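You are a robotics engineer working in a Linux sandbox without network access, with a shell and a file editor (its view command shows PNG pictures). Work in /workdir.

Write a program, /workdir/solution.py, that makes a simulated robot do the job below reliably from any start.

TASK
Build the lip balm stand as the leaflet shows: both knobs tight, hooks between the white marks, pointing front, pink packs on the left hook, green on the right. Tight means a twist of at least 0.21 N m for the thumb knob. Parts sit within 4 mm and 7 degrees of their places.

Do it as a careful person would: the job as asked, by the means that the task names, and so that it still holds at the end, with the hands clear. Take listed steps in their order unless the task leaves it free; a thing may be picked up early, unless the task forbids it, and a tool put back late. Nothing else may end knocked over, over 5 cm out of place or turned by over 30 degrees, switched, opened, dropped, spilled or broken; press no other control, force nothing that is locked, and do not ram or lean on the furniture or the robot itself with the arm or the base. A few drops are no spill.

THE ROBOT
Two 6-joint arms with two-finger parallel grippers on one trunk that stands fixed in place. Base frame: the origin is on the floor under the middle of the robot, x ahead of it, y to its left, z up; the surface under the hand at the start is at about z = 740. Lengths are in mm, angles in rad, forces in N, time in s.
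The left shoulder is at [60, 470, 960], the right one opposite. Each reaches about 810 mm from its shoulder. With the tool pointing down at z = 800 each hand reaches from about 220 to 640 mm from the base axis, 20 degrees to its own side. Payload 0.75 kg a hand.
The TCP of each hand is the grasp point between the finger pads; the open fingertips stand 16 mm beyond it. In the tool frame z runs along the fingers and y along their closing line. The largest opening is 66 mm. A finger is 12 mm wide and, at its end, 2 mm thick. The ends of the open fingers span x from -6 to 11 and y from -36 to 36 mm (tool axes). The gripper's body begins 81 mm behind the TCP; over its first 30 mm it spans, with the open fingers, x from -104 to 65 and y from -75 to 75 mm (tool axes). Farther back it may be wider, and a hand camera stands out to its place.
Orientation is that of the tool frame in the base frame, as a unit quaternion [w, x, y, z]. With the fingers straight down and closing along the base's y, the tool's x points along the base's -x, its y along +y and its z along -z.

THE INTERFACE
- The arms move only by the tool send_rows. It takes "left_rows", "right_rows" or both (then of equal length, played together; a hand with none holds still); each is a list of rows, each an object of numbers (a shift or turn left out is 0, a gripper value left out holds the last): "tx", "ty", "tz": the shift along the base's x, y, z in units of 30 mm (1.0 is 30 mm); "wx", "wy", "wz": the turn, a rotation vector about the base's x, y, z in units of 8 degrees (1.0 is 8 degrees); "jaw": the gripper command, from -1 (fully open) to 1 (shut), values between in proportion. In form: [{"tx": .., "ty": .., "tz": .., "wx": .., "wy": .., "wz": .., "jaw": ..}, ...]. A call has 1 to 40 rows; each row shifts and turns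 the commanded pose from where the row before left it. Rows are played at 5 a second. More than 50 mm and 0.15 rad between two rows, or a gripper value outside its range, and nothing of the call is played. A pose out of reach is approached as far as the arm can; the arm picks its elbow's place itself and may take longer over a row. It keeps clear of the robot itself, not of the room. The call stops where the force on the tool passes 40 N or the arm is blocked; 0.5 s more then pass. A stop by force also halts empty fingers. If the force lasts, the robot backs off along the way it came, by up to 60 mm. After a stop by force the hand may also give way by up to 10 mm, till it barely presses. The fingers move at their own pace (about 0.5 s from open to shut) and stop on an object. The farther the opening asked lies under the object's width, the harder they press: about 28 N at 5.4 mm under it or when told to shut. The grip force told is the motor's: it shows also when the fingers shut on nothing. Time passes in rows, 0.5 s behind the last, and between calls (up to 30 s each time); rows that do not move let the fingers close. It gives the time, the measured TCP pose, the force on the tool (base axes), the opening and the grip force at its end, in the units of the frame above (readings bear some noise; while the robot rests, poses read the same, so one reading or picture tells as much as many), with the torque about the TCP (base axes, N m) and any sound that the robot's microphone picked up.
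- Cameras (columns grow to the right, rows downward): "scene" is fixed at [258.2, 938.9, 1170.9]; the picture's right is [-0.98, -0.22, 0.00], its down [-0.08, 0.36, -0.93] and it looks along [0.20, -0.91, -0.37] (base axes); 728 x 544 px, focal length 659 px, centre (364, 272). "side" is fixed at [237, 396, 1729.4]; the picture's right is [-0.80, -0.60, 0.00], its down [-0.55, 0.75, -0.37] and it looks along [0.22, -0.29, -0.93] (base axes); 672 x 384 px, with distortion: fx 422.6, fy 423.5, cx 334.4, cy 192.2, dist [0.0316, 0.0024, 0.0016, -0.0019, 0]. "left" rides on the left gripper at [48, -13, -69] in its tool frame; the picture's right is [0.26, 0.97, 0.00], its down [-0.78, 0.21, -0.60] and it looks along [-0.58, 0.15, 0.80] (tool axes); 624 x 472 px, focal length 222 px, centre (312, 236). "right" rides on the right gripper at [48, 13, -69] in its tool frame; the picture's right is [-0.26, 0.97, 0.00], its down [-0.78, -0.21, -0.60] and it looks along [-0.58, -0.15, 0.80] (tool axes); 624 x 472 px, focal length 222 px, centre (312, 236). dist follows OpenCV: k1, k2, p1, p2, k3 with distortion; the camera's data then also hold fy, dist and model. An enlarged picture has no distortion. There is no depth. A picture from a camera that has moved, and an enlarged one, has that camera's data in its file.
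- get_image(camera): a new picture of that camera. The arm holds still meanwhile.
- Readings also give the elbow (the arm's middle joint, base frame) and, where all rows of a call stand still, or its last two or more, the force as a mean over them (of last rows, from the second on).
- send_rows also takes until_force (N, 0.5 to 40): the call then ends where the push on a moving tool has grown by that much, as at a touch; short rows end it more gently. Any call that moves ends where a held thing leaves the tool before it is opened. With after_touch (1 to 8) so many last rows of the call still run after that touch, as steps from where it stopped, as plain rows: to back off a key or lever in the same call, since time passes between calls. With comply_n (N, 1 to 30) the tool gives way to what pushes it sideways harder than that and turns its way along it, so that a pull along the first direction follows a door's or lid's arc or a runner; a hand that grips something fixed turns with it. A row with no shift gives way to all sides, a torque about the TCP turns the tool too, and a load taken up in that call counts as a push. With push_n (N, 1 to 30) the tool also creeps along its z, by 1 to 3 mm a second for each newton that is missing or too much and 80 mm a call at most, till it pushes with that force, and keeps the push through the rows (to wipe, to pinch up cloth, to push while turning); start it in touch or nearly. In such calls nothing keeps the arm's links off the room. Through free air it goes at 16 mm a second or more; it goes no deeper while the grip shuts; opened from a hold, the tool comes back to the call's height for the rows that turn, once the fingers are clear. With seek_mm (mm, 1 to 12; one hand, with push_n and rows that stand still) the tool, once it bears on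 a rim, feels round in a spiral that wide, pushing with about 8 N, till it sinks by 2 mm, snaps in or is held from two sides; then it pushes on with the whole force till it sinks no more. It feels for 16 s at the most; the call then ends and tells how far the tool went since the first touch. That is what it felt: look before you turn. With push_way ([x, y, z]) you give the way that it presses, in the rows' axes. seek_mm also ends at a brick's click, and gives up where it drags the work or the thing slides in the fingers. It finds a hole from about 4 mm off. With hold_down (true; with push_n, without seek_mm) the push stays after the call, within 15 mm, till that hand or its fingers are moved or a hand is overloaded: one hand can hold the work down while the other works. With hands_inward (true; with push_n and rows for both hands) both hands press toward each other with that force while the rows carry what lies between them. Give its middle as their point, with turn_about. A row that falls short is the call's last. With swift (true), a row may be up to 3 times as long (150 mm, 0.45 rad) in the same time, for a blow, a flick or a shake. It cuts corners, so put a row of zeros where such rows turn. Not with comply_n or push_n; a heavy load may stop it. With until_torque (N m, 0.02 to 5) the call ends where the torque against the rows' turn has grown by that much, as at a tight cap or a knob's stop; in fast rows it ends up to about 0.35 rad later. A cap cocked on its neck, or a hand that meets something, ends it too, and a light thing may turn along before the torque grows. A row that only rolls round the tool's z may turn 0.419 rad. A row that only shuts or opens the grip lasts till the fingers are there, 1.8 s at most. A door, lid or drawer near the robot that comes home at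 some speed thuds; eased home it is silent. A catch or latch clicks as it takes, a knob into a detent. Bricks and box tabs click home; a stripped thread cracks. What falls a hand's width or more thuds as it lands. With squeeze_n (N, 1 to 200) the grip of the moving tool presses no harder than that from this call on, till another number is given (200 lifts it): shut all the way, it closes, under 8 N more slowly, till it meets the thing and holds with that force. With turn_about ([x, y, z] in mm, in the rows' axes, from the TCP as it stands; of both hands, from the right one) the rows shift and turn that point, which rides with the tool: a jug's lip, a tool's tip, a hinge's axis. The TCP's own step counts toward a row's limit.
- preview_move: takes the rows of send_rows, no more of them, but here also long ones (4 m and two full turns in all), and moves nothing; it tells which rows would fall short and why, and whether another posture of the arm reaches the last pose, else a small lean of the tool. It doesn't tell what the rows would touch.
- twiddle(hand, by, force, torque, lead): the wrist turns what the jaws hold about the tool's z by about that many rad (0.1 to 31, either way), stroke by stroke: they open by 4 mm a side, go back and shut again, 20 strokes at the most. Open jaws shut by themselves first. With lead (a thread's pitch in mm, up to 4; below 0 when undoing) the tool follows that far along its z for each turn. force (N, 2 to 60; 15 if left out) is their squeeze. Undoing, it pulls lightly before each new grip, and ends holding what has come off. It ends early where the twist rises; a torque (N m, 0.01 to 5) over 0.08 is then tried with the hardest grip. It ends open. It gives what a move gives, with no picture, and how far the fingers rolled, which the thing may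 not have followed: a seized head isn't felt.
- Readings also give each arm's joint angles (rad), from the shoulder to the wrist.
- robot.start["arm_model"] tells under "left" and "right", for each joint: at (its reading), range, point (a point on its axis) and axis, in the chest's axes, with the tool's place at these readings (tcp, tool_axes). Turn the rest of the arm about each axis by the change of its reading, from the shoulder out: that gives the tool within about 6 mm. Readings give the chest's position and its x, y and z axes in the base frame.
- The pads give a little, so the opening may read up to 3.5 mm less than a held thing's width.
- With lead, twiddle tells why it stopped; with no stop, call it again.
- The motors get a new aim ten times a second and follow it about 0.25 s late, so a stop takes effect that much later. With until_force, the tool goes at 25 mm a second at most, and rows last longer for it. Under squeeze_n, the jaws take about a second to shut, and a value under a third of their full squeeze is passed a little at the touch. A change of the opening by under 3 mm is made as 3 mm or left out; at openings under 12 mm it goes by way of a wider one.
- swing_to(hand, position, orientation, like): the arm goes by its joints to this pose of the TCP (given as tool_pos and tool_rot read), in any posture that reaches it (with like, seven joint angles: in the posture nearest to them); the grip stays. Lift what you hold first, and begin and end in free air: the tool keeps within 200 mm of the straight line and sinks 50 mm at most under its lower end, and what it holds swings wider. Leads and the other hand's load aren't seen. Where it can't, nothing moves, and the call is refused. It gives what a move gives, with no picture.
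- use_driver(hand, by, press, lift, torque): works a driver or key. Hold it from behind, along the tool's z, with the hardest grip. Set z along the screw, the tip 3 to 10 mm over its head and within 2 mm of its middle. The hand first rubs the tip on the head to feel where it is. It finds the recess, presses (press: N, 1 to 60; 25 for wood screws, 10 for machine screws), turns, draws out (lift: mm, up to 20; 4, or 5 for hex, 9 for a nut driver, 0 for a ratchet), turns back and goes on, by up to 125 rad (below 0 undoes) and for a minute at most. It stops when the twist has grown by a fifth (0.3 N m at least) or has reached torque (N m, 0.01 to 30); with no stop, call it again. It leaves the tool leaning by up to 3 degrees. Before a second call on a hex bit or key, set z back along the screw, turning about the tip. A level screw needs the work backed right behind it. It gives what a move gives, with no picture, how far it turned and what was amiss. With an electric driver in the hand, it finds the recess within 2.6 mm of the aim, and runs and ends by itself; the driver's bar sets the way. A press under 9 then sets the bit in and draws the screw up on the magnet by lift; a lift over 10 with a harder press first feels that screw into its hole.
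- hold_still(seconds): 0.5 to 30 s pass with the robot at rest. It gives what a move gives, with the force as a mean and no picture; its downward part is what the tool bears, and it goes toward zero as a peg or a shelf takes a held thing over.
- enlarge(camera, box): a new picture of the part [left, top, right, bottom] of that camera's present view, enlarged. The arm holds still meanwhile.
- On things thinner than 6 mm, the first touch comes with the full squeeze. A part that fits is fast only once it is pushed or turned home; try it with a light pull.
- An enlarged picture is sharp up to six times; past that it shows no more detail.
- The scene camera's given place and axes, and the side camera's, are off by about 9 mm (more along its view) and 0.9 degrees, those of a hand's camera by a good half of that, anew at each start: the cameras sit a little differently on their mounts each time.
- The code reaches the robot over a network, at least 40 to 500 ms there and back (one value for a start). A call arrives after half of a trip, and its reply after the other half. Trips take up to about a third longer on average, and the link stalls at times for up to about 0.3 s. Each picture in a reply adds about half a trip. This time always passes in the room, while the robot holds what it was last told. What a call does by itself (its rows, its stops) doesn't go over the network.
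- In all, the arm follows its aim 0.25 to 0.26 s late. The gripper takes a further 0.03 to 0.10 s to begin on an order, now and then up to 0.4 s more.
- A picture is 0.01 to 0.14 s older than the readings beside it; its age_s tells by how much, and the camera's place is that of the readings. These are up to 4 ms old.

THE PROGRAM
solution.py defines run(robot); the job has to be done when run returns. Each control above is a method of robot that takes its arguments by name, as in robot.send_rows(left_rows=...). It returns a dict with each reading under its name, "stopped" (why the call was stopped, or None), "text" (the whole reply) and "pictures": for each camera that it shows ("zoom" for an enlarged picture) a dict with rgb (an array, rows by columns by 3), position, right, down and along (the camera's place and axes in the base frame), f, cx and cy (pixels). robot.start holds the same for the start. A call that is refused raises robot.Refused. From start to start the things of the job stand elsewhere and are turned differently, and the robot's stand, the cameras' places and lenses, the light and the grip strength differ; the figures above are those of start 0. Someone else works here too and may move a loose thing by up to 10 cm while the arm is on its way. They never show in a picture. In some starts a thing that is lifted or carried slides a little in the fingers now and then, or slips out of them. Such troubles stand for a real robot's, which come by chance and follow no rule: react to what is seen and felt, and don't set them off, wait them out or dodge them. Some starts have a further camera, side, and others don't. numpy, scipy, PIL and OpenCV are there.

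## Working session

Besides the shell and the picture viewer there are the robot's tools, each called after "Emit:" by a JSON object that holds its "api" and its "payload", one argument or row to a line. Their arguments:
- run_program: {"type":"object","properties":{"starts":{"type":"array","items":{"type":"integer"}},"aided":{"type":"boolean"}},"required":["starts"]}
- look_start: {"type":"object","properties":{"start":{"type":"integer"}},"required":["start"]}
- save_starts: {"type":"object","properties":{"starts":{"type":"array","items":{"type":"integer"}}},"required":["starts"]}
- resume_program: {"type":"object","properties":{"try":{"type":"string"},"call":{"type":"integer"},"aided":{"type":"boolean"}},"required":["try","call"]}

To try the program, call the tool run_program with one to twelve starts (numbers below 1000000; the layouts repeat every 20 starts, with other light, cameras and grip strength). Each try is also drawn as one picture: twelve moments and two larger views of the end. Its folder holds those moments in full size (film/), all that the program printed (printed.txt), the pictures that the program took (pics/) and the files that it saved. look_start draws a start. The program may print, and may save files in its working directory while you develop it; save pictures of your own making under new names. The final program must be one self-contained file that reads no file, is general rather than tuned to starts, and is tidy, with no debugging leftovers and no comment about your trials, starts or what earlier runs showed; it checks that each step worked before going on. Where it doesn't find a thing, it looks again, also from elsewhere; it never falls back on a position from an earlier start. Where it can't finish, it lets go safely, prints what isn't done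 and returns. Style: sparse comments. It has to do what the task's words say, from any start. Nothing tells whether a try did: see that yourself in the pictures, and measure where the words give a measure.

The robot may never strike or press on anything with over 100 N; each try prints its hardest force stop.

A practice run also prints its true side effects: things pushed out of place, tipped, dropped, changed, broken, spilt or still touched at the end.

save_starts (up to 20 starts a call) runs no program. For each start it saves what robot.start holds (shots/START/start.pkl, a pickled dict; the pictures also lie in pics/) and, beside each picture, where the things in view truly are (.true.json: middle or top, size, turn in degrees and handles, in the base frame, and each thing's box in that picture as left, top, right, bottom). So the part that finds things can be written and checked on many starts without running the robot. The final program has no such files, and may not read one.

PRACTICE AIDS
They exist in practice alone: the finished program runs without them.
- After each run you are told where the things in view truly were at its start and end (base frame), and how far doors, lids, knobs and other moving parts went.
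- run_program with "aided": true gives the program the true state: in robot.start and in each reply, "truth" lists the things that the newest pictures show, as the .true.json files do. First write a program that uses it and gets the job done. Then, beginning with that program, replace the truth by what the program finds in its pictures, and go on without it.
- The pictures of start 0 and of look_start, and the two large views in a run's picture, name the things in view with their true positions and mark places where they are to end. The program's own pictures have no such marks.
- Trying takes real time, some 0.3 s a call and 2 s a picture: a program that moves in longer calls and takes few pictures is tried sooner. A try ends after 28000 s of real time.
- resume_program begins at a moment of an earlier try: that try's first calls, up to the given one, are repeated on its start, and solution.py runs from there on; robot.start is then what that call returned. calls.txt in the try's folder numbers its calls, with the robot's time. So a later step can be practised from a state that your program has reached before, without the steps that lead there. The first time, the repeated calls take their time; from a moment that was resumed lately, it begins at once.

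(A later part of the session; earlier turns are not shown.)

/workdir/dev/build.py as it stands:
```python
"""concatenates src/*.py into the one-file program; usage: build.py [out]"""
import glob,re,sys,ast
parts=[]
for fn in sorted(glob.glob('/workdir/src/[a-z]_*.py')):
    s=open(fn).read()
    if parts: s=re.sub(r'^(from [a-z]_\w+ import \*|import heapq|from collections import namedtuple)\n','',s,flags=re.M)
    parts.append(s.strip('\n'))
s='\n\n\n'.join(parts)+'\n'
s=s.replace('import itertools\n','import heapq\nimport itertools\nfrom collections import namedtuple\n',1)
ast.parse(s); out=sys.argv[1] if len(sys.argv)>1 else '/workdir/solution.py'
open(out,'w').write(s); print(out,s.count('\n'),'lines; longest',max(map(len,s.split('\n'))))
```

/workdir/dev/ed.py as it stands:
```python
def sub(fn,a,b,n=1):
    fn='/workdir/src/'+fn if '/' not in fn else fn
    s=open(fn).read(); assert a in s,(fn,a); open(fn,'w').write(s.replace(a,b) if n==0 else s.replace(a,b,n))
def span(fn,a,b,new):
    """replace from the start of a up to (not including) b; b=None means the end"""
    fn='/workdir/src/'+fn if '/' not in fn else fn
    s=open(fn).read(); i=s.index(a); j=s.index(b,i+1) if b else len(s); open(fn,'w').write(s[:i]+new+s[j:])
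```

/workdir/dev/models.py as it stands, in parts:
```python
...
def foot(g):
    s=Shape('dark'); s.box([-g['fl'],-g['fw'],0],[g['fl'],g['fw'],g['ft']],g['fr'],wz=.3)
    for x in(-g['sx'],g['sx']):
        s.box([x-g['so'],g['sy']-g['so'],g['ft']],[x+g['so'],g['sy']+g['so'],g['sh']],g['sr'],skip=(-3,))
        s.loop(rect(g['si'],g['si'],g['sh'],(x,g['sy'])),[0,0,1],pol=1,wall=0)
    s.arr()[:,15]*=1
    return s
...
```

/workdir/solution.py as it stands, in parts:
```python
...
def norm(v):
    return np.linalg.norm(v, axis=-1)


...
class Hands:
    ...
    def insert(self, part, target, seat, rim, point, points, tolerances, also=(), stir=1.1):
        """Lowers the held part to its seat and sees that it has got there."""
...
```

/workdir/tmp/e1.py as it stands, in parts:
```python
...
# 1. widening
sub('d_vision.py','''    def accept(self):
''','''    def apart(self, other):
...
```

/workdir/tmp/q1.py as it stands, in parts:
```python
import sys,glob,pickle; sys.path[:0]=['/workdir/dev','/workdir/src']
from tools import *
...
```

```bash
cd /workdir; sed -n 590,797p solution.py
```

```text
            shrink = 1 if reach < 4 else 2 if reach < 12 else 3
            image = cv2.resize(self.log, None, fx=1 / shrink, fy=1 / shrink, interpolation=cv2.INTER_AREA)
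            self.maps[tone, reach] = edge_maps(image, tone, round(reach / shrink), 2 * self.grain / shrink), shrink
        return self.maps[tone, reach]

    def crossings(self, marks, reach, tone):
        """Places and strengths of the edges that cross each mark's normal within reach pixels."""
        steps, normal = np.arange(-reach - 1, reach + 2), marks.normal
        line = marks.pixel[:, None] + steps[:, None] * normal[:, None]
        total = 0
        for side in (-2.4, -1.2, 0, 1.2, 2.4):
            at = (line + side * normal[:, None, ::-1] * [-1, 1]).astype(np.float32)
            total = total + cv2.remap(self.log, at, None, cv2.INTER_LINEAR, borderMode=cv2.BORDER_REPLICATE)
        slope = (total[:, 2:] - total[:, :-2]) / 5
        size = norm(slope)
        if tone:
            signed, known = slope @ TONES[tone] * marks.polarity[:, None], marks.polarity[:, None] != 0
            if tone == "dark":
                size = np.where(known & (signed <= 0), 0, size)
            else:
                size = np.where(known, np.maximum(signed, 0) * 1.5, size * 0.6)
        a, b, c = size[:, :-2], size[:, 1:-1], size[:, 2:]
        peak = (b > a) & (b >= c) & (b > 1.6 * self.grain + 0.008)
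        place = steps[2:-2] + np.clip(0.5 * (a - c) / np.minimum(a - 2 * b + c, -1e-6), -0.5, 0.5)
        # The logarithm draws an edge toward its dark side.
        place = place + (0.5 * (slope ** 3).sum(2) / ((slope ** 2).sum(2) + 1e-6))[:, 1:-1]
        return place, peak * b / (b + 0.06 + 3 * self.grain)


def edge_maps(image, tone, reach, noise, mask=1):
    """For 16 directions: how clear an edge that faces that way lies within reach pixels."""
    image = cv2.GaussianBlur(image, (0, 0), 0.6)
    gx, gy = cv2.Sobel(image, -1, 1, 0, scale=0.25), cv2.Sobel(image, -1, 0, 1, scale=0.25)
    if tone:
        mix = (TONES[tone] * (1 if tone == "dark" else 2)).astype(np.float32)
        gx, gy = gx @ mix, gy @ mix
    else:
        best = np.argmax(gx * gx + gy * gy, 2)[..., None]
        gx, gy = (np.take_along_axis(g, best, 2)[..., 0] * 1.6 for g in (gx, gy))
    size = np.hypot(gx, gy) + 1e-9
    clear = np.maximum(size - noise, 0) * mask
    clear /= clear + (0.2 if tone == "dark" else 0.08)
    r, maps = max(1, reach), []
    disc = cv2.getStructuringElement(cv2.MORPH_ELLIPSE, (2 * r + 1, 2 * r + 1))
    for a in np.arange(16 if tone else 8, dtype=np.float32) * np.pi / 8:
        match = (gx * np.cos(a) + gy * np.sin(a)) / size
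        near = clear * np.clip(((match if tone else np.abs(match)) - 0.88) / 0.08, 0, 1)
        near = cv2.blur(cv2.dilate(near, disc), (r | 1, r | 1))
        maps.append(near - 0.6 * cv2.blur(near, (8 * r + 9, 8 * r + 9)))
    return np.array(maps if tone else maps + maps)


class Marks:
    """Evenly spread points on the edges of a body that a picture shows, for a state x + basis @ z."""

    def __init__(self, picture, body, solids, x, basis, most=300):
        (C, Jc), (M, Jm) = picture.camera.state(x), body.state(x)
        shape, view = body.shape, inverse(C) @ M
        eye = inverse(view)[:3, 3]
        a, b, out, visible, polarity = shape.lines(eye)
        shown = np.flatnonzero(visible)
        counts = np.maximum(2, (norm(b - a)[shown] / 0.5).astype(int))
        edge, count = np.repeat(shown, counts), np.repeat(counts, counts)
        share = (np.arange(len(edge)) - np.repeat(np.cumsum(counts) - counts, counts) + 0.5) / count
        points = a[edge] + (b - a)[edge] * share[:, None]
        seen = apply(view, points)
        run = picture.pixel(apply(view, points + (b - a)[edge] / count[:, None])) - picture.pixel(seen)
        length = np.cumsum(np.r_[0, norm(run) * picture.inside(seen)])
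        self.step = max(5, length[-1] / most)
        k = np.flatnonzero(np.diff(np.floor(length / self.step + 0.5)))
        k = k[~hidden(points[k], eye, shape.solids, -0.05)]
        k = k[~hidden(apply(M, points[k]), C[:3, 3], solids, 0.3)]
        self.picture, self.body, self.edge, self.share = picture, body, edge[k], share[k]
        self.points, self.pixel = points[k], picture.pixel(seen[k])
        self.normal = unit(run[k, ::-1] * [-1, 1])
        outward = picture.pixel(apply(view, self.points + 0.2 * out[self.edge])) - self.pixel
        self.normal *= np.where((outward * self.normal).sum(1) >= 0, 1, -1)[:, None]
        self.polarity, self.weight = polarity[self.edge], shape.edges[self.edge, 14]
        J = (Jm - lever(M[:3, 3] - C[:3, 3]) @ Jc) @ basis
        arms = self.points @ M[:3, :3].T
        motion = C[:3, :3].T @ (J[:3] + np.cross(J[3:].T, arms[:, None]).transpose(0, 2, 1))
        self.scale = picture.f / seen[k, 2]
        self.flow = (motion[:, :2] - (seen[k, :2] / seen[k, 2:])[..., None] * motion[:, 2:]) * self.scale[:, None, None]
        self.across = np.einsum("ni,nik->nk", self.normal, self.flow)
        self.sigma = np.hypot(0.35, shape.rough * self.scale)
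        group, self.piece = shape.edges[self.edge, 16:].astype(int).T
        fellows = np.bincount(group)[group]
        # The marks on one edge share its errors, so a long edge tells little more than a short one.
        self.credit = self.weight * np.minimum(0.7, (0.9 + fellows * self.step / 500) / fellows)
        self.vote = np.sqrt(self.credit * self.weight)


class Match:
    """Fits bodies' outlines to pictures. pairs holds (picture, body); cover(body, x) gives what may hide it."""

    def __init__(self, belief, pairs, cover):
        self.belief, self.pairs, self.cover, rows = belief, pairs, cover, []
        for picture, body in pairs:
            (C, Jc), (M, Jm) = picture.camera.state(belief.x), body.state(belief.x)
            rows.append((Jm - lever(M[:3, 3] - C[:3, 3]) @ Jc) * np.repeat([1, 100], 3)[:, None])
        J = np.concatenate(rows)
        spread, ways = np.linalg.eigh(J @ belief.P @ J.T)
        self.basis = belief.P @ J.T @ ways[:, spread > 1e-6] / np.sqrt(spread[spread > 1e-6])
        self.z, self.quality, self.count, self.marks = np.zeros(self.basis.shape[1]), 0.0, 0, []

    def sample(self, z):
        x = self.belief.x + self.basis @ z
        marks = [Marks(picture, body, self.cover(body, x), x, self.basis) for picture, body in self.pairs]
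        return [m for m in marks if len(m.edge)]

    def search(self, marks, keep, reach):
        """Tries a grid along the ways in which the outline is free to move most."""
        across, votes = np.concatenate([m.across for m in marks]), np.concatenate([m.vote for m in marks])
        spread, ways = np.linalg.eigh((across.T * votes) @ across / votes.sum())
        sigmas, ways = np.sqrt(np.maximum(spread[::-1], 1e-12)), ways[:, ::-1][:, :5]
        if sigmas[0] * reach < 4:
            return [self.z], max(2.0, sigmas[0] * reach)
        for radius in (2, 3, 4, 6, 8, 11, 15, 20, 28, 40, 56, 80):
            counts = (reach * sigmas[:5] / (0.9 * radius) + 0.35).astype(int)
            if np.prod(2.0 * counts + 1) <= 30000:
                break
        grid = np.stack(np.meshgrid(*[np.arange(-c, c + 1) for c in counts]), -1).reshape(-1, len(counts))
        grid = grid * 0.9 * radius / sigmas[:5]
        grid = grid[norm(grid) <= reach * 1.07].astype(np.float32)
        score, total = 0, 0
        for m in marks:
            k = np.searchsorted(np.cumsum(m.vote), np.arange(0, m.vote.sum() - 1e-6, votes.sum() / min(110, 2 * len(votes))))
            maps, shrink = m.picture.edge_maps(m.body.shape.tone, radius)
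            at = (m.pixel[k, :, None] + 0.5).astype(np.float32) + (m.flow[k] @ ways).astype(np.float32) @ grid.T
            u, v = (np.clip(at[:, i] / shrink, 0, maps.shape[2 - i] - 1).astype(np.int32) for i in (0, 1))
            way = np.round(np.arctan2(*m.normal[k].T[::-1]) * 8 / np.pi).astype(int) + 8 * (m.polarity[k] < 0)
            value, free = maps[way[:, None] % 16, v, u], m.polarity[k] == 0
            if m.body.shape.tone:
                value[free] = 0.5 * np.maximum(value[free], maps[(way[free, None] + 8) % 16, v[free], u[free]])
            score, total = score + value.sum(0), total + len(k)
        score, found = score / total - 0.004 * norm(grid) ** 2, []
        while len(found) < keep and score.max() > -5:
            found.append(grid[score.argmax()])
            score[norm((grid - found[-1]) * sigmas[:5]) < 2 * radius] = -9
        return [ways @ g for g in found], 1.3 * radius + norm(sigmas[5:])

    def settle(self, z, radius, rounds):
        """Draws the outline to the nearest clear edges, from radius pixels down to a fraction of one."""
        for left in range(rounds, 0, -1):
            marks = self.sample(z)
            if sum(len(m.edge) for m in marks) < 8:
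                return None
            found = [m.picture.crossings(m, int(2 * radius + 4), m.body.shape.tone) for m in marks]
            places, strengths = (np.concatenate(f) for f in zip(*found))
            across, sigma, credit, votes = (np.concatenate([getattr(m, name) for m in marks])
                                            for name in ("across", "sigma", "credit", "vote"))
            step, rows = np.zeros_like(z), np.arange(len(places))
            for width in np.geomspace(max(radius, 0.6), max(0.5, radius / 4) if left > 1 else 0.4, 7):
                off = (places - (across @ step)[:, None]) / np.hypot(1.3 * sigma, width)[:, None]
                likely = strengths * np.exp(-0.5 * off * off)
                pick = likely.argmax(1)
                likely, place, strength = likely[rows, pick], places[rows, pick], strengths[rows, pick]
                w = credit * likely / (likely + 0.12) * np.minimum(1, 0.25 + strength) / (sigma ** 2 + 0.09 * width ** 2)
                information = (across.T * w) @ across + np.eye(len(z))
                step = np.linalg.solve(information, across.T @ (w * place) - z)
            z, radius = z + step, max(1.0, radius / 3)
        miss = place - across @ step
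        hits = np.exp(-0.5 * miss ** 2 / (1.7 * sigma ** 2 + 0.25)) * np.minimum(1, 2.5 * strength)
        cuts = np.cumsum([len(m.edge) for m in marks])[:-1]
        for m, *found in zip(marks, *(np.split(v, cuts) for v in (hits, miss, w))):
            m.hits, m.miss, m.trust = found
            m.pixel = m.pixel + m.flow @ step
        pieces = np.concatenate([m.piece + 100 * k for k, m in enumerate(marks)])
        shares = np.bincount(pieces, votes) + 1e-9
        quality = np.exp(np.average(np.log(np.bincount(pieces, votes * hits) / shares + 0.08), weights=shares)) - 0.08
        return dict(z=z, spread=np.linalg.inv(information), quality=quality, marks=marks, count=len(hits))

    def run(self, keep=4, reach=3.2):
        marks = self.sample(self.z)
        self.count = expected = sum(len(m.edge) for m in marks)
        if expected < 8 or not len(self.z):
            return self
        starts, radius = self.search(marks, keep, reach)
        tries = [t for t in (self.settle(z, radius, 2 if radius < 5 else 3) for z in starts) if t]
        if tries:
            scores = np.array([t["quality"] * min(1, t["count"] / expected / 0.7) ** 0.5 - 0.003 * t["z"] @ t["z"] for t in tries])
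            best, odds = tries[scores.argmax()], np.exp((scores - scores.max()) / 0.025)
            vars(self).update(self.settle(best["z"], 1.5, 1) or best)
            rivals = np.array([t["z"] - best["z"] for t in tries])
            self.spread = self.spread + (rivals.T * odds) @ rivals / odds.sum()
        return self

    @property
    def x(self):
        return self.belief.x + self.basis @ self.z

    def apart(self, x):
        """How far, in mm, this match's outline lies from where the state x would have it."""
        m = self.marks[0]
        pixel = m.picture.pixel(apply(inverse(m.picture.camera.state(x)[0]) @ m.body.state(x)[0], m.points))
        return np.percentile(np.abs(((pixel - m.pixel) * m.normal).sum(1)) / m.scale, 95)

    def telling(self):
        """A few edge points fit something or other if they may move far."""
        return self.count >= 14 + 4 * np.clip(self.apart(self.belief.x) - 1, 0, 20)

    def accept(self):
        sizes, ways = np.linalg.eigh(self.spread)
        basis = self.basis @ ways
        self.belief.x += self.basis @ self.z
        self.belief.P += (basis * (np.minimum(sizes, 1.5) - 1)) @ basis.T
```

```bash
cd /workdir; grep -n "\.hits\|\.miss\b\|\.trust" solution.py dev/*.py | cut -c1-150
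```

```text
solution.py:755:            m.hits, m.miss, m.trust = found
solution.py:1831:        closed = all(marks.hits[outer & k].sum() > 0.35 * (outer & k).sum() for k in (side, ~side))
```

```bash
cd /workdir; export OMP_NUM_THREADS=1; python3 - <<'EOF'
import sys; sys.path.insert(0,'/workdir/dev')
from ed import *
sub('d_vision.py','''        for m, *found in zip(marks, *(np.split(v, cuts) for v in (hits, miss, w))):
            m.hits, m.miss, m.trust = found
            m.pixel = m.pixel + m.flow @ step
''','''        for m, own in zip(marks, np.split(hits, cuts)):
            m.hits, m.pixel = own, m.pixel + m.flow @ step
''')
EOF
grep -n "miss\b" dev/tools.py | head -3; python3 dev/build.py tmp/built_v2.py; rm -r tmp/src_bak8; cp -r src tmp/src_bak8; cp tmp/built_v2.py solution.py; python3 -c "import solution"
```

```text
tmp/built_v2.py 2685 lines; longest 141
```

Emit:
{"api": "run_program", "payload": {
  "starts": [100,101,102,103,104,105,106,107,108,109,110,111]
}}

```text
start 100: the program ran to its end; ended at 1489 s after 991 calls; force stops 0; side effects: none; picture: runs/048_start100/film.png
truly, at the start (base frame, mm): stand foot middle [512.0, 185.0, 764.0], turned 170.0 degrees; square post middle [547.0, 328.0, 748.0], turned -93.0 degrees; square post middle [543.0, 402.0, 748.0], turned -101.0 degrees; cross bar middle [342.0, 163.0, 750.0], turned -91.0 degrees; display hook middle [572.0, -56.0, 787.0], turned -83.0 degrees; lip balm pack middle [375.0, -80.0, 801.0], turned -83.0 degrees; lip balm pack middle [449.0, -156.0, 801.0], turned -83.0 degrees; display hook middle [582.0, -140.0, 787.0], turned -83.0 degrees; lip balm pack middle [385.0, -163.0, 801.0], turned -83.0 degrees; lip balm pack middle [439.0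, -72.0, 801.0], turned -83.0 degrees; thumb knob middle [313.0, 332.0, 750.0], turned 64.0 degrees; thumb knob middle [355.0, 405.0, 750.0], turned 56.0 degrees; parts block middle [501.0, -107.0, 768.0], turned -83.0 degrees; lotion pump middle [398.0, 484.0, 815.0], turned 0.0 degrees; lotion pump middle [473.0, 484.0, 815.0], turned 0.0 degrees; lotion pump middle [548.0, 484.0, 815.0], turned 0.0 degrees
truly, at the end (base frame, mm): stand foot middle [513.0, 185.0, 764.0], turned 170.0 degrees; square post middle [605.0, 138.0, 864.0], turned -101.0 degrees; square post middle [411.0, 173.0, 864.0], turned 168.0 degrees; cross bar middle [508.0, 156.0, 952.0], turned 170.0 degrees; display hook middle [473.0, 206.0, 953.0], turned 170.0 degrees; lip balm pack middle [560.0, 205.0, 905.0], turned 170.0 degrees; lip balm pack middle [555.0, 177.0, 905.0], turned 170.0 degrees; display hook middle [557.0, 191.0, 953.0], turned 170.0 degrees; lip balm pack middle [471.0, 190.0, 904.0], turned 170.0 degrees; lip balm pack middle [476.0, 220.0, 905.0], turned 170.0 degrees; thumb knob middle [605.0, 139.0, 972.0], turned 169.0 degrees; thumb knob middle [411.0, 173.0, 972.0], turned -56.0 degrees; lotion pump middle [398.0, 484.0, 815.0], turned 0.0 degrees; lotion pump middle [473.0, 484.0, 815.0], turned 0.0 degrees; lotion pump middle [548.0, 484.0, 815.0], turned 0.0 degrees; pump rack middle [473.0, 490.0, 785.0], turned -90.0 degrees
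The stand is built.

start 101: the program ran to its end; ended at 1820 s after 1012 calls; force stops 0; side effects: none; picture: runs/048_start101/film.png
truly, at the start (base frame, mm): stand foot middle [521.0, 158.0, 764.0], turned 9.0 degrees; square post middle [517.0, 312.0, 748.0], turned -86.0 degrees; square post middle [512.0, 410.0, 748.0], turned -80.0 degrees; cross bar middle [357.0, 138.0, 750.0], turned -89.0 degrees; display hook middle [528.0, -58.0, 787.0], turned -71.0 degrees; lip balm pack middle [340.0, -123.0, 801.0], turned -71.0 degrees; lip balm pack middle [429.0, -181.0, 801.0], turned -71.0 degrees; display hook middle [556.0, -137.0, 787.0], turned -71.0 degrees; lip balm pack middle [368.0, -203.0, 801.0], turned -71.0 degrees; lip balm pack middle [402.0, -102.0, 801.0], turned -71.0 degrees; thumb knob middle [332.0, 334.0, 750.0], turned 84.0 degrees; thumb knob middle [323.0, 393.0, 750.0], turned 113.0 degrees; parts block middle [469.0, -123.0, 768.0], turned -71.0 degrees; lotion pump middle [398.0, 484.0, 815.0], turned 0.0 degrees; lotion pump middle [473.0, 484.0, 815.0], turned 0.0 degrees; teal t-shirt middle [475.0, -479.0, 763.0], its own corners (two of the hem, then the upper outer ends) [[398.0, -528.0, 742.0], [484.0, -559.0, 755.0], [557.0, -543.0, 751.0], [407.0, -396.0, 741.0]], the middle of its top edge [586.0, -473.0, 754.0], 24% lying open
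truly, at the end (base frame, mm): stand foot middle [521.0, 158.0, 764.0], turned 9.0 degrees; square post middle [613.0, 202.0, 864.0], turned -82.0 degrees; square post middle [419.0, 172.0, 864.0], turned -82.0 degrees; cross bar middle [515.0, 187.0, 952.0], turned -171.0 degrees; display hook middle [481.0, 138.0, 953.0], turned 9.0 degrees; lip balm pack middle [479.0, 153.0, 904.0], turned 9.0 degrees; lip balm pack middle [483.0, 123.0, 905.0], turned 9.0 degrees; display hook middle [563.0, 151.0, 953.0], turned 9.0 degrees; lip balm pack middle [566.0, 135.0, 905.0], turned 10.0 degrees; lip balm pack middle [561.0, 165.0, 904.0], turned 9.0 degrees; thumb knob middle [419.0, 171.0, 972.0], turned 51.0 degrees; thumb knob middle [613.0, 201.0, 972.0], turned -44.0 degrees; lotion pump middle [398.0, 484.0, 815.0], turned 0.0 degrees; lotion pump middle [473.0, 484.0, 815.0], turned 0.0 degrees; lotion pump middle [548.0, 484.0, 815.0], turned 0.0 degrees; pump rack middle [473.0, 490.0, 785.0], turned -90.0 degrees
The stand is built.

start 102: the program ran to its end; ended at 1609 s after 966 calls; force stops 0; side effects: none; picture: runs/048_start102/film.png
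truly, at the start (base frame, mm): stand foot middle [543.0, 202.0, 764.0], turned -96.0 degrees; square post middle [525.0, 368.0, 748.0], turned -92.0 degrees; square post middle [518.0, 431.0, 748.0], turned -100.0 degrees; cross bar middle [375.0, 187.0, 750.0], turned 62.0 degrees; display hook middle [552.0, -26.0, 787.0], turned -98.0 degrees; lip balm pack middle [355.0, 2.0, 801.0], turned -98.0 degrees; lip balm pack middle [407.0, -90.0, 801.0], turned -98.0 degrees; display hook middle [540.0, -109.0, 787.0], turned -98.0 degrees; lip balm pack middle [343.0, -81.0, 801.0], turned -98.0 degrees; lip balm pack middle [419.0, -7.0, 801.0], turned -98.0 degrees; thumb knob middle [307.0, 337.0, 750.0], turned -135.0 degrees; thumb knob middle [372.0, 366.0, 750.0], turned 81.0 degrees; lotion pump middle [398.0, 534.0, 815.0], turned 0.0 degrees; parts block middle [470.0, -57.0, 768.0], turned -98.0 degrees; lotion pump middle [473.0, 534.0, 815.0], turned 0.0 degrees; lotion pump middle [548.0, 534.0, 815.0], turned 0.0 degrees
truly, at the end (base frame, mm): stand foot middle [543.0, 202.0, 764.0], turned -97.0 degrees; square post middle [561.0, 102.0, 864.0], turned -98.0 degrees; square post middle [583.0, 296.0, 864.0], turned 173.0 degrees; cross bar middle [571.0, 199.0, 952.0], turned 83.0 degrees; display hook middle [523.0, 163.0, 952.0], turned -97.0 degrees; lip balm pack middle [549.0, 244.0, 904.0], turned -96.0 degrees; lip balm pack middle [519.0, 247.0, 905.0], turned -97.0 degrees; display hook middle [533.0, 246.0, 952.0], turned -97.0 degrees; lip balm pack middle [538.0, 161.0, 904.0], turned -96.0 degrees; lip balm pack middle [508.0, 164.0, 905.0], turned -96.0 degrees; thumb knob middle [560.0, 102.0, 972.0], turned 54.0 degrees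; thumb knob middle [582.0, 296.0, 972.0], turned -164.0 degrees; lotion pump middle [398.0, 534.0, 815.0], turned 0.0 degrees; lotion pump middle [473.0, 534.0, 815.0], turned 0.0 degrees; teal t-shirt middle [475.0, -429.0, 763.0], its own corners (two of the hem, then the upper outer ends) [[398.0, -478.0, 742.0], [484.0, -509.0, 755.0], [557.0, -492.0, 751.0], [407.0, -346.0, 741.0]], the middle of its top edge [586.0, -423.0, 754.0], 24% lying open; lotion pump middle [548.0, 534.0, 815.0], turned 0.0 degrees
The stand is built.

start 103: the program ran to its end; ended at 1590 s after 1090 calls; force stops 0; side effects: none; picture: runs/048_start103/film.png
truly, at the start (base frame, mm): stand foot middle [468.0, 99.0, 764.0], turned -86.0 degrees; square post middle [470.0, 267.0, 748.0], turned -87.0 degrees; square post middle [431.0, 354.0, 748.0], turned -77.0 degrees; cross bar middle [295.0, 93.0, 750.0], turned -72.0 degrees; display hook middle [543.0, -118.0, 787.0], turned -89.0 degrees; lip balm pack middle [344.0, -122.0, 801.0], turned -89.0 degrees; lip balm pack middle [410.0, -204.0, 801.0], turned -89.0 degrees; display hook middle [544.0, -202.0, 787.0], turned -89.0 degrees; lip balm pack middle [345.0, -206.0, 801.0], turned -89.0 degrees; lip balm pack middle [409.0, -120.0, 801.0], turned -89.0 degrees; thumb knob middle [317.0, 244.0, 750.0], turned -8.0 degrees; thumb knob middle [269.0, 395.0, 750.0], turned 10.0 degrees; parts block middle [466.0, -161.0, 768.0], turned -89.0 degrees; lotion pump middle [348.0, 434.0, 815.0], turned 0.0 degrees; lotion pump middle [423.0, 434.0, 815.0], turned 0.0 degrees; lotion pump middle [498.0, 434.0, 815.0], turned 0.0 degrees
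truly, at the end (base frame, mm): stand foot middle [471.0, 139.0, 764.0], turned -83.0 degrees; square post middle [512.0, 44.0, 864.0], turned -174.0 degrees; square post middle [489.0, 239.0, 864.0], turned -84.0 degrees; cross bar middle [500.0, 142.0, 952.0], turned 97.0 degrees; display hook middle [452.0, 178.0, 952.0], turned -83.0 degrees; lip balm pack middle [437.0, 176.0, 905.0], turned -83.0 degrees; lip balm pack middle [467.0, 180.0, 904.0], turned -83.0 degrees; display hook middle [462.0, 96.0, 952.0], turned -83.0 degrees; lip balm pack middle [447.0, 94.0, 905.0], turned -82.0 degrees; lip balm pack middle [476.0, 97.0, 904.0], turned -83.0 degrees; thumb knob middle [488.0, 239.0, 972.0], turned -4.0 degrees; thumb knob middle [511.0, 44.0, 972.0], turned -153.0 degrees; lotion pump middle [348.0, 434.0, 815.0], turned 0.0 degrees; lotion pump middle [423.0, 434.0, 815.0], turned 0.0 degrees; lotion pump middle [498.0, 434.0, 815.0], turned 0.0 degrees; pump rack middle [423.0, 440.0, 785.0], turned -90.0 degrees
The stand is built.

start 104: the program ran to its end; ended at 1727 s after 965 calls; force stops 0; side effects: none; picture: runs/048_start104/film.png
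truly, at the start (base frame, mm): stand foot middle [510.0, 170.0, 764.0], turned 95.0 degrees; square post middle [520.0, 315.0, 748.0], turned -90.0 degrees; square post middle [491.0, 412.0, 748.0], turned -88.0 degrees; cross bar middle [323.0, 33.0, 750.0], turned -100.0 degrees; display hook middle [634.0, -105.0, 787.0], turned -112.0 degrees; lip balm pack middle [449.0, -32.0, 801.0], turned -112.0 degrees; lip balm pack middle [478.0, -134.0, 801.0], turned -112.0 degrees; display hook middle [603.0, -183.0, 787.0], turned -112.0 degrees; lip balm pack middle [418.0, -110.0, 801.0], turned -112.0 degrees; lip balm pack middle [510.0, -56.0, 801.0], turned -112.0 degrees; thumb knob middle [315.0, 268.0, 750.0], turned 70.0 degrees; thumb knob middle [325.0, 346.0, 750.0], turned 85.0 degrees; parts block middle [547.0, -116.0, 768.0], turned -112.0 degrees; lotion pump middle [398.0, 484.0, 815.0], turned 0.0 degrees; lotion pump middle [473.0, 484.0, 815.0], turned 0.0 degrees; pump rack middle [473.0, 490.0, 785.0], turned -90.0 degrees
truly, at the end (base frame, mm): stand foot middle [458.0, 176.0, 764.0], turned 120.0 degrees; square post middle [481.0, 77.0, 864.0], turned -151.0 degrees; square post middle [383.0, 246.0, 864.0], turned -61.0 degrees; cross bar middle [432.0, 162.0, 952.0], turned -60.0 degrees; display hook middle [448.0, 220.0, 953.0], turned 120.0 degrees; lip balm pack middle [504.0, 153.0, 905.0], turned 120.0 degrees; lip balm pack middle [478.0, 139.0, 904.0], turned 120.0 degrees; display hook middle [491.0, 146.0, 953.0], turned 120.0 degrees; lip balm pack middle [434.0, 212.0, 904.0], turned 120.0 degrees; lip balm pack middle [462.0, 227.0, 905.0], turned 120.0 degrees; thumb knob middle [383.0, 246.0, 972.0], turned 110.0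 degrees; thumb knob middle [482.0, 77.0, 972.0], turned -30.0 degrees; lotion pump middle [398.0, 484.0, 815.0], turned 0.0 degrees; lotion pump middle [473.0, 484.0, 815.0], turned 0.0 degrees; lotion pump middle [548.0, 484.0, 815.0], turned 0.0 degrees; pump rack middle [473.0, 490.0, 785.0], turned -90.0 degrees
The stand is built.

start 105: the program ran to its end; ended at 1405 s after 1014 calls; force stops 0; side effects: none; picture: runs/048_start105/film.png
truly, at the start (base frame, mm): stand foot middle [539.0, 146.0, 764.0], turned -94.0 degrees; square post middle [520.0, 315.0, 748.0], turned -90.0 degrees; square post middle [498.0, 400.0, 748.0], turned -84.0 degrees; cross bar middle [359.0, 165.0, 750.0], turned -121.0 degrees; display hook middle [601.0, -86.0, 787.0], turned -106.0 degrees; lip balm pack middle [410.0, -32.0, 801.0], turned -106.0 degrees; lip balm pack middle [449.0, -130.0, 801.0], turned -106.0 degrees; display hook middle [578.0, -167.0, 787.0], turned -106.0 degrees; lip balm pack middle [387.0, -113.0, 801.0], turned -106.0 degrees; lip balm pack middle [472.0, -50.0, 801.0], turned -106.0 degrees; thumb knob middle [346.0, 317.0, 750.0], turned -61.0 degrees; thumb knob middle [345.0, 410.0, 750.0], turned 153.0 degrees; lotion pump middle [398.0, 484.0, 815.0], turned 0.0 degrees; parts block middle [515.0, -105.0, 768.0], turned -106.0 degrees; lotion pump middle [473.0, 484.0, 815.0], turned 0.0 degrees; lotion pump middle [548.0, 484.0, 815.0], turned 0.0 degrees
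truly, at the end (base frame, mm): stand foot middle [539.0, 146.0, 764.0], turned -94.0 degrees; square post middle [561.0, 46.0, 864.0], turned -96.0 degrees; square post middle [576.0, 241.0, 864.0], turned -94.0 degrees; cross bar middle [568.0, 144.0, 952.0], turned -94.0 degrees; display hook middle [522.0, 106.0, 953.0], turned -94.0 degrees; lip balm pack middle [544.0, 187.0, 904.0], turned -95.0 degrees; lip balm pack middle [514.0, 190.0, 905.0], turned -94.0 degrees; display hook middle [528.0, 189.0, 953.0], turned -94.0 degrees; lip balm pack middle [538.0, 105.0, 904.0], turned -95.0 degrees; lip balm pack middle [507.0, 107.0, 905.0], turned -95.0 degrees; thumb knob middle [575.0, 241.0, 972.0], turned 65.0 degrees; thumb knob middle [561.0, 46.0, 972.0], turned -29.0 degrees; lotion pump middle [398.0, 484.0, 815.0], turned 0.0 degrees; lotion pump middle [473.0, 484.0, 815.0], turned 0.0 degrees; lotion pump middle [548.0, 484.0, 815.0], turned 0.0 degrees; pump rack middle [473.0, 490.0, 785.0], turned -90.0 degrees
Trying again: the pink pack has shifted
Trying again: the pink pack wasn't caught
The stand is built.

start 106: the program ran to its end; ended at 1603 s after 1096 calls; force stops 0; side effects: none; picture: runs/048_start106/film.png
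truly, at the start (base frame, mm): stand foot middle [482.0, 104.0, 764.0], turned -105.0 degrees; square post middle [452.0, 276.0, 748.0], turned -94.0 degrees; square post middle [461.0, 353.0, 748.0], turned -103.0 degrees; cross bar middle [281.0, 53.0, 750.0], turned -86.0 degrees; display hook middle [564.0, -96.0, 787.0], turned -77.0 degrees; lip balm pack middle [370.0, -141.0, 801.0], turned -77.0 degrees; lip balm pack middle [452.0, -208.0, 801.0], turned -77.0 degrees; display hook middle [583.0, -178.0, 787.0], turned -77.0 degrees; lip balm pack middle [389.0, -223.0, 801.0], turned -77.0 degrees; lip balm pack middle [433.0, -126.0, 801.0], turned -77.0 degrees; thumb knob middle [298.0, 279.0, 750.0], turned 96.0 degrees; thumb knob middle [306.0, 341.0, 750.0], turned 94.0 degrees; parts block middle [498.0, -155.0, 768.0], turned -77.0 degrees; lotion pump middle [348.0, 434.0, 815.0], turned 0.0 degrees; lotion pump middle [423.0, 434.0, 815.0], turned 0.0 degrees; lotion pump middle [498.0, 434.0, 815.0], turned 0.0 degrees
truly, at the end (base frame, mm): stand foot middle [482.0, 104.0, 764.0], turned -105.0 degrees; square post middle [535.0, 192.0, 864.0], turned -106.0 degrees; square post middle [485.0, 2.0, 864.0], turned -106.0 degrees; cross bar middle [510.0, 97.0, 952.0], turned -104.0 degrees; display hook middle [457.0, 67.0, 952.0], turned -104.0 degrees; lip balm pack middle [464.0, 151.0, 905.0], turned -105.0 degrees; lip balm pack middle [492.0, 143.0, 904.0], turned -104.0 degrees; display hook middle [478.0, 147.0, 952.0], turned -104.0 degrees; lip balm pack middle [471.0, 63.0, 904.0], turned -104.0 degrees; lip balm pack middle [442.0, 70.0, 905.0], turned -104.0 degrees; thumb knob middle [534.0, 192.0, 972.0], turned -35.0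 degrees; thumb knob middle [484.0, 2.0, 972.0], turned -118.0 degrees; lotion pump middle [348.0, 434.0, 815.0], turned 0.0 degrees; lotion pump middle [423.0, 434.0, 815.0], turned 0.0 degrees; lotion pump middle [498.0, 434.0, 815.0], turned 0.0 degrees; pump rack middle [423.0, 440.0, 785.0], turned -90.0 degrees
The stand is built.

start 107: the program ran to its end; ended at 1493 s after 1029 calls; force stops 0; side effects: none; picture: runs/048_start107/film.png
truly, at the start (base frame, mm): stand foot middle [548.0, 169.0, 764.0], turned -92.0 degrees; square post middle [520.0, 315.0, 748.0], turned -90.0 degrees; square post middle [495.0, 390.0, 748.0], turned -96.0 degrees; cross bar middle [350.0, 153.0, 750.0], turned -58.0 degrees; display hook middle [556.0, -22.0, 787.0], turned -94.0 degrees; lip balm pack middle [358.0, -10.0, 801.0], turned -94.0 degrees; lip balm pack middle [418.0, -98.0, 801.0], turned -94.0 degrees; display hook middle [551.0, -106.0, 787.0], turned -94.0 degrees; lip balm pack middle [353.0, -94.0, 801.0], turned -94.0 degrees; lip balm pack middle [423.0, -14.0, 801.0], turned -94.0 degrees; thumb knob middle [337.0, 292.0, 750.0], turned 111.0 degrees; thumb knob middle [317.0, 417.0, 750.0], turned 104.0 degrees; parts block middle [477.0, -60.0, 768.0], turned -94.0 degrees; lotion pump middle [398.0, 484.0, 815.0], turned 0.0 degrees; lotion pump middle [473.0, 484.0, 815.0], turned 0.0 degrees; lotion pump middle [548.0, 484.0, 815.0], turned 0.0 degrees
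truly, at the end (base frame, mm): stand foot middle [548.0, 169.0, 764.0], turned -92.0 degrees; square post middle [581.0, 265.0, 864.0], turned -94.0 degrees; square post middle [573.0, 70.0, 864.0], turned -94.0 degrees; cross bar middle [577.0, 167.0, 952.0], turned -93.0 degrees; display hook middle [533.0, 128.0, 953.0], turned -93.0 degrees; lip balm pack middle [552.0, 210.0, 904.0], turned -93.0 degrees; lip balm pack middle [521.0, 211.0, 905.0], turned -93.0 degrees; display hook middle [536.0, 210.0, 953.0], turned -93.0 degrees; lip balm pack middle [517.0, 129.0, 905.0], turned -93.0 degrees; lip balm pack middle [548.0, 127.0, 904.0], turned -93.0 degrees; thumb knob middle [573.0, 70.0, 972.0], turned -166.0 degrees; thumb knob middle [581.0, 265.0, 972.0], turned -8.0 degrees; lotion pump middle [398.0, 484.0, 815.0], turned 0.0 degrees; lotion pump middle [473.0, 484.0, 815.0], turned 0.0 degrees; lotion pump middle [548.0, 484.0, 815.0], turned 0.0 degrees; pump rack middle [473.0, 490.0, 785.0], turned -90.0 degrees
The stand is built.

start 108: the program ran to its end; ended at 1545 s after 964 calls; force stops 0; side effects: none; picture: runs/048_start108/film.png
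truly, at the start (base frame, mm): stand foot middle [514.0, 196.0, 764.0], turned 179.0 degrees; square post middle [506.0, 311.0, 748.0], turned -92.0 degrees; square post middle [516.0, 403.0, 748.0], turned -79.0 degrees; cross bar middle [323.0, 126.0, 750.0], turned -71.0 degrees; display hook middle [522.0, -37.0, 787.0], turned -87.0 degrees; lip balm pack middle [323.0, -47.0, 801.0], turned -87.0 degrees; lip balm pack middle [393.0, -128.0, 801.0], turned -87.0 degrees; display hook middle [526.0, -121.0, 787.0], turned -87.0 degrees; lip balm pack middle [328.0, -131.0, 801.0], turned -87.0 degrees; lip balm pack middle [388.0, -44.0, 801.0], turned -87.0 degrees; thumb knob middle [324.0, 324.0, 750.0], turned 59.0 degrees; thumb knob middle [320.0, 399.0, 750.0], turned 76.0 degrees; parts block middle [447.0, -83.0, 768.0], turned -87.0 degrees; lotion pump middle [398.0, 484.0, 815.0], turned 0.0 degrees; lotion pump middle [473.0, 484.0, 815.0], turned 0.0 degrees; lotion pump middle [548.0, 484.0, 815.0], turned 0.0 degrees
truly, at the end (base frame, mm): stand foot middle [519.0, 204.0, 764.0], turned 174.0 degrees; square post middle [419.0, 184.0, 864.0], turned 173.0 degrees; square post middle [614.0, 164.0, 864.0], turned -97.0 degrees; cross bar middle [516.0, 175.0, 952.0], turned -6.0 degrees; display hook middle [479.0, 222.0, 953.0], turned 174.0 degrees; lip balm pack middle [563.0, 227.0, 905.0], turned 174.0 degrees; lip balm pack middle [560.0, 199.0, 904.0], turned 174.0 degrees; display hook middle [562.0, 214.0, 953.0], turned 174.0 degrees; lip balm pack middle [480.0, 236.0, 905.0], turned 174.0 degrees; lip balm pack middle [477.0, 206.0, 904.0], turned 174.0 degrees; thumb knob middle [418.0, 184.0, 972.0], turned 82.0 degrees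; thumb knob middle [614.0, 165.0, 972.0], turned -54.0 degrees; lotion pump middle [398.0, 484.0, 815.0], turned 0.0 degrees; lotion pump middle [473.0, 484.0, 815.0], turned 0.0 degrees; lotion pump middle [548.0, 484.0, 815.0], turned 0.0 degrees; pump rack middle [473.0, 490.0, 785.0], turned -90.0 degrees
The stand is built.

start 109: the program ran to its end; ended at 1770 s after 965 calls; force stops 0; side effects: none; picture: runs/048_start109/film.png
truly, at the start (base frame, mm): stand foot middle [479.0, 202.0, 764.0], turned 123.0 degrees; square post middle [525.0, 377.0, 748.0], turned -90.0 degrees; square post middle [488.0, 416.0, 748.0], turned -93.0 degrees; cross bar middle [296.0, 205.0, 750.0], turned 84.0 degrees; display hook middle [508.0, -20.0, 787.0], turned -85.0 degrees; lip balm pack middle [310.0, -35.0, 801.0], turned -85.0 degrees; lip balm pack middle [381.0, -114.0, 801.0], turned -85.0 degrees; display hook middle [515.0, -103.0, 787.0], turned -85.0 degrees; lip balm pack middle [317.0, -119.0, 801.0], turned -85.0 degrees; lip balm pack middle [375.0, -30.0, 801.0], turned -85.0 degrees; thumb knob middle [318.0, 379.0, 750.0], turned 107.0 degrees; thumb knob middle [311.0, 469.0, 750.0], turned 10.0 degrees; lotion pump middle [398.0, 534.0, 815.0], turned 0.0 degrees; lotion pump middle [473.0, 534.0, 815.0], turned 0.0 degrees; lotion pump middle [548.0, 534.0, 815.0], turned 0.0 degrees; pump rack middle [473.0, 540.0, 785.0], turned -90.0 degrees
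truly, at the end (base frame, mm): stand foot middle [479.0, 202.0, 764.0], turned 123.0 degrees; square post middle [401.0, 268.0, 864.0], turned -59.0 degrees; square post middle [507.0, 104.0, 864.0], turned -149.0 degrees; cross bar middle [455.0, 186.0, 952.0], turned 123.0 degrees; display hook middle [468.0, 244.0, 953.0], turned 123.0 degrees; lip balm pack middle [527.0, 182.0, 905.0], turned 124.0 degrees; lip balm pack middle [500.0, 165.0, 904.0], turned 123.0 degrees; display hook middle [513.0, 174.0, 953.0], turned 123.0 degrees; lip balm pack middle [481.0, 252.0, 905.0], turned 123.0 degrees; lip balm pack middle [455.0, 236.0, 904.0], turned 123.0 degrees; thumb knob middle [401.0, 268.0, 972.0], turned -106.0 degrees; thumb knob middle [507.0, 104.0, 972.0], turned -163.0 degrees; lotion pump middle [398.0, 534.0, 815.0], turned 0.0 degrees; lotion pump middle [473.0, 534.0, 815.0], turned 0.0 degrees; teal t-shirt middle [475.0, -429.0, 763.0], its own corners (two of the hem, then the upper outer ends) [[398.0, -478.0, 742.0], [484.0, -509.0, 755.0], [557.0, -493.0, 751.0], [407.0, -346.0, 741.0]], the middle of its top edge [586.0, -423.0, 754.0], 24% lying open; lotion pump middle [548.0, 534.0, 815.0], turned 0.0 degrees
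The stand is built.

start 110: the program ran to its end; ended at 2140 s after 1451 calls; force stops 0; side effects: none; picture: runs/048_start110/film.png
truly, at the start (base frame, mm): stand foot middle [578.0, 20.0, 764.0], turned 91.0 degrees; square post middle [569.0, 176.0, 748.0], turned -88.0 degrees; square post middle [570.0, 265.0, 748.0], turned -81.0 degrees; cross bar middle [405.0, 23.0, 750.0], turned -70.0 degrees; display hook middle [694.0, -223.0, 787.0], turned -94.0 degrees; lip balm pack middle [496.0, -210.0, 801.0], turned -94.0 degrees; lip balm pack middle [555.0, -298.0, 801.0], turned -94.0 degrees; display hook middle [689.0, -307.0, 787.0], turned -94.0 degrees; lip balm pack middle [491.0, -294.0, 801.0], turned -94.0 degrees; lip balm pack middle [561.0, -215.0, 801.0], turned -94.0 degrees; thumb knob middle [377.0, 161.0, 750.0], turned 92.0 degrees; thumb knob middle [419.0, 259.0, 750.0], turned 62.0 degrees; lotion pump middle [448.0, 334.0, 815.0], turned 0.0 degrees; lotion pump middle [523.0, 334.0, 815.0], turned 0.0 degrees; pump rack middle [523.0, 340.0, 785.0], turned -90.0 degrees; parts block middle [615.0, -260.0, 768.0], turned -94.0 degrees
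truly, at the end (base frame, mm): stand foot middle [485.0, 128.0, 764.0], turned 121.0 degrees; square post middle [410.0, 197.0, 864.0], turned -58.0 degrees; square post middle [511.0, 29.0, 864.0], turned 121.0 degrees; cross bar middle [462.0, 113.0, 952.0], turned -59.0 degrees; display hook middle [477.0, 171.0, 952.0], turned 121.0 degrees; lip balm pack middle [508.0, 92.0, 904.0], turned 122.0 degrees; lip balm pack middle [532.0, 107.0, 905.0], turned 121.0 degrees; display hook middle [520.0, 100.0, 952.0], turned 121.0 degrees; lip balm pack middle [464.0, 163.0, 904.0], turned 122.0 degrees; lip balm pack middle [489.0, 178.0, 905.0], turned 122.0 degrees; thumb knob middle [512.0, 30.0, 973.0], turned -110.0 degrees; thumb knob middle [411.0, 197.0, 973.0], turned -104.0 degrees; lotion pump middle [448.0, 334.0, 815.0], turned 0.0 degrees; lotion pump middle [523.0, 334.0, 815.0], turned 0.0 degrees; pump rack middle [523.0, 340.0, 785.0], turned -90.0 degrees; lotion pump middle [598.0, 334.0, 815.0], turned 0.0 degrees
Trying again: the hook wasn't caught
Trying again: the hook wasn't caught
Trying again: the hook wasn't caught
Trying again: the hook doesn't go into its place
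Trying again: the hook isn't where it should be
The stand is built.

start 111: the program ran to its end; ended at 1515 s after 1002 calls; force stops 0; side effects: none; picture: runs/048_start111/film.png
truly, at the start (base frame, mm): stand foot middle [569.0, 193.0, 764.0], turned -19.0 degrees; square post middle [558.0, 346.0, 748.0], turned -86.0 degrees; square post middle [567.0, 438.0, 748.0], turned -80.0 degrees; cross bar middle [370.0, 190.0, 750.0], turned -88.0 degrees; display hook middle [566.0, 14.0, 787.0], turned -79.0 degrees; lip balm pack middle [370.0, -22.0, 801.0], turned -79.0 degrees; lip balm pack middle [449.0, -93.0, 801.0], turned -79.0 degrees; display hook middle [581.0, -68.0, 787.0], turned -79.0 degrees; lip balm pack middle [385.0, -105.0, 801.0], turned -79.0 degrees; lip balm pack middle [434.0, -10.0, 801.0], turned -79.0 degrees; thumb knob middle [408.0, 335.0, 750.0], turned 95.0 degrees; thumb knob middle [399.0, 388.0, 750.0], turned 91.0 degrees; lotion pump middle [448.0, 534.0, 815.0], turned 0.0 degrees; lotion pump middle [523.0, 534.0, 815.0], turned 0.0 degrees; lotion pump middle [598.0, 534.0, 815.0], turned 0.0 degrees; pump rack middle [523.0, 540.0, 785.0], turned -90.0 degrees
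truly, at the end (base frame, mm): stand foot middle [569.0, 193.0, 764.0], turned -19.0 degrees; square post middle [671.0, 189.0, 864.0], turned -110.0 degrees; square post middle [485.0, 253.0, 864.0], turned 160.0 degrees; cross bar middle [578.0, 222.0, 952.0], turned 161.0 degrees; display hook middle [524.0, 194.0, 953.0], turned -19.0 degrees; lip balm pack middle [529.0, 208.0, 905.0], turned -18.0 degrees; lip balm pack middle [520.0, 180.0, 905.0], turned -18.0 degrees; display hook middle [605.0, 167.0, 953.0], turned -19.0 degrees; lip balm pack middle [600.0, 153.0, 905.0], turned -20.0 degrees; lip balm pack middle [610.0, 182.0, 905.0], turned -18.0 degrees; thumb knob middle [671.0, 189.0, 972.0], turned -19.0 degrees; thumb knob middle [485.0, 253.0, 972.0], turned 68.0 degrees; lotion pump middle [448.0, 534.0, 815.0], turned 0.0 degrees; lotion pump middle [523.0, 534.0, 815.0], turned 0.0 degrees; teal t-shirt middle [525.0, -429.0, 763.0], its own corners (two of the hem, then the upper outer ends) [[448.0, -478.0, 742.0], [534.0, -509.0, 755.0], [607.0, -493.0, 751.0], [457.0, -346.0, 741.0]], the middle of its top edge [636.0, -423.0, 754.0], 24% lying open; pump rack middle [523.0, 540.0, 785.0], turned -90.0 degrees
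Trying again: the post wasn't caught
The stand is built.
```

```bash
cd /workdir; cmp solution.py tmp/built_v2.py && echo same; ls runs/048_start110 runs/048_start110/film; head -c 600 runs/048_start110/calls.txt; cat > tmp/end48.py <<'EOF'
import numpy as np
# foot(x,y,yaw) | posts | bar | hooks | packs | knobs, from the reply's true end places
D={100:"513 185 170|605 138 864,411 173 864|508 156 952|473 206 953,557 191 953|560 205 905,555 177 905,471 190 904,476 220 905|605 139 972,411 173 972",
101:"521 158 9|613 202 864,419 172 864|515 187 952|481 138 953,563 151 953|479 153 904,483 123 905,566 135 905,561 165 904|419 171 972,613 201 972",
102:"543 202 -97|561 102 864,583 296 864|571 199 952|523 163 952,533 246 952|549 244 904,519 247 905,538 161 904,508 164 905|560 102 972,582 296 972",
103:"471 139 -83|512 44 864,489 239 864|500 142 952|452 178 952,462 96 952|437 176 905,467 180 904,447 94 905,476 97 904|488 239 972,511 44 972",
104:"458 176 120|481 77 864,383 246 864|432 162 952|448 220 953,491 146 953|504 153 905,478 139 904,434 212 904,462 227 905|383 246 972,482 77 972",
105:"539 146 -94|561 46 864,576 241 864|568 144 952|522 106 953,528 189 953|544 187 904,514 190 905,538 105 904,507 107 905|575 241 972,561 46 972",
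106:"482 104 -105|535 192 864,485 2 864|510 97 952|457 67 952,478 147 952|464 151 905,492 143 904,471 63 904,442 70 905|534 192 972,484 2 972",
107:"548 169 -92|581 265 864,573 70 864|577 167 952|533 128 953,536 210 953|552 210 904,521 211 905,517 129 905,548 127 904|573 70 972,581 265 972",
108:"519 204 174|419 184 864,614 164 864|516 175 952|479 222 953,562 214 953|563 227 905,560 199 904,480 236 905,477 206 904|418 184 972,614 165 972",
109:"479 202 123|401 268 864,507 104 864|455 186 952|468 244 953,513 174 953|527 182 905,500 165 904,481 252 905,455 236 904|401 268 972,507 104 972",
110:"485 128 121|410 197 864,511 29 864|462 113 952|477 171 952,520 100 952|508 92 904,532 107 905,464 163 904,489 178 905|512 30 973,411 197 973",
111:"569 193 -19|671 189 864,485 253 864|578 222 952|524 194 953,605 167 953|529 208 905,520 180 905,600 153 905,610 182 905|671 189 972,485 253 972"}
NOM=dict(post=[[98,30,124],[-98,30,124]],bar=[[0,30,212]],hook=[[42,-13.5,213],[-42,-13.5,213]],pack=[[x,y,165] for x in(42,-42) for y in(2,-28)],knob=[[98,30,232],[-98,30,232]])
for s,t in D.items():
    f,*parts=t.split('|'); x,y,a=map(float,f.split()); a=np.radians(a); R=np.array([[np.cos(a),-np.sin(a),0],[np.sin(a),np.cos(a),0],[0,0,1]])
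    out=[]
    for (n,Q),p in zip(NOM.items(),parts):
        P=(np.array([list(map(float,v.split())) for v in p.split(',')])-[x,y,740])@R
        out.append(f"{n} {max(np.linalg.norm(P-q,axis=1).min() for q in Q):.1f}")
    print(s,' '.join(out))
EOF
python3 tmp/end48.py
```

```text
same
runs/048_start110:
calls.txt
film
film.png
pics
printed.txt
solution.py

runs/048_start110/film:
00_0s.png
01_50s.png
02_103s.png
03_218s.png
04_339s.png
05_520s.png
06_711s.png
07_882s.png
08_1086s.png
09_1482s.png
10_1829s.png
11_2140s.png
1 1.9 s send_rows
2 2.0 s enlarge
3 3.6 s send_rows
4 3.7 s enlarge
5 5.3 s send_rows
6 5.4 s enlarge
7 7.0 s send_rows
8 7.1 s enlarge
9 10.5 s send_rows
10 10.7 s enlarge
11 11.4 s enlarge
12 12.6 s enlarge
13 15.1 s send_rows
14 15.2 s enlarge
15 16.0 s enlarge
16 17.2 s enlarge
17 20.3 s send_rows
18 20.4 s enlarge
19 21.4 s enlarge
20 24.7 s send_rows
21 24.8 s enlarge
22 26.0 s enlarge
23 30.3 s send_rows
24 30.5 s enlarge
25 33.4 s send_rows
26 33.5 s enlarge
27 36.7 s send_rows
28 36.8 s enlarge
29 42.2 s send_rows
30 42.3 s enlarge
31 45.9 s send_rows
32 46.0 s enlarge
33 49.9 s send_100 post 0.8 bar 0.6 hook 1.1 pack 1.6 knob 0.9
101 post 1.0 bar 1.5 hook 1.6 pack 2.2 knob 2.0
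102 post 1.8 bar 1.9 hook 2.1 pack 2.3 knob 2.7
103 post 1.6 bar 1.0 hook 1.5 pack 2.4 knob 2.2
104 post 0.9 bar 1.0 hook 1.1 pack 1.7 knob 1.3
105 post 1.1 bar 0.9 hook 1.1 pack 1.5 knob 1.1
106 post 1.7 bar 1.2 hook 2.3 pack 3.2 knob 2.6
107 post 1.6 bar 1.4 hook 1.4 pack 1.8 knob 1.6
108 post 0.7 bar 0.8 hook 1.0 pack 1.8 knob 1.3
109 post 0.6 bar 1.2 hook 0.8 pack 1.6 knob 0.6
110 post 1.3 bar 2.8 hook 2.3 pack 3.4 knob 2.9
111 post 1.1 bar 1.0 hook 0.9 pack 1.1 knob 1.1
```

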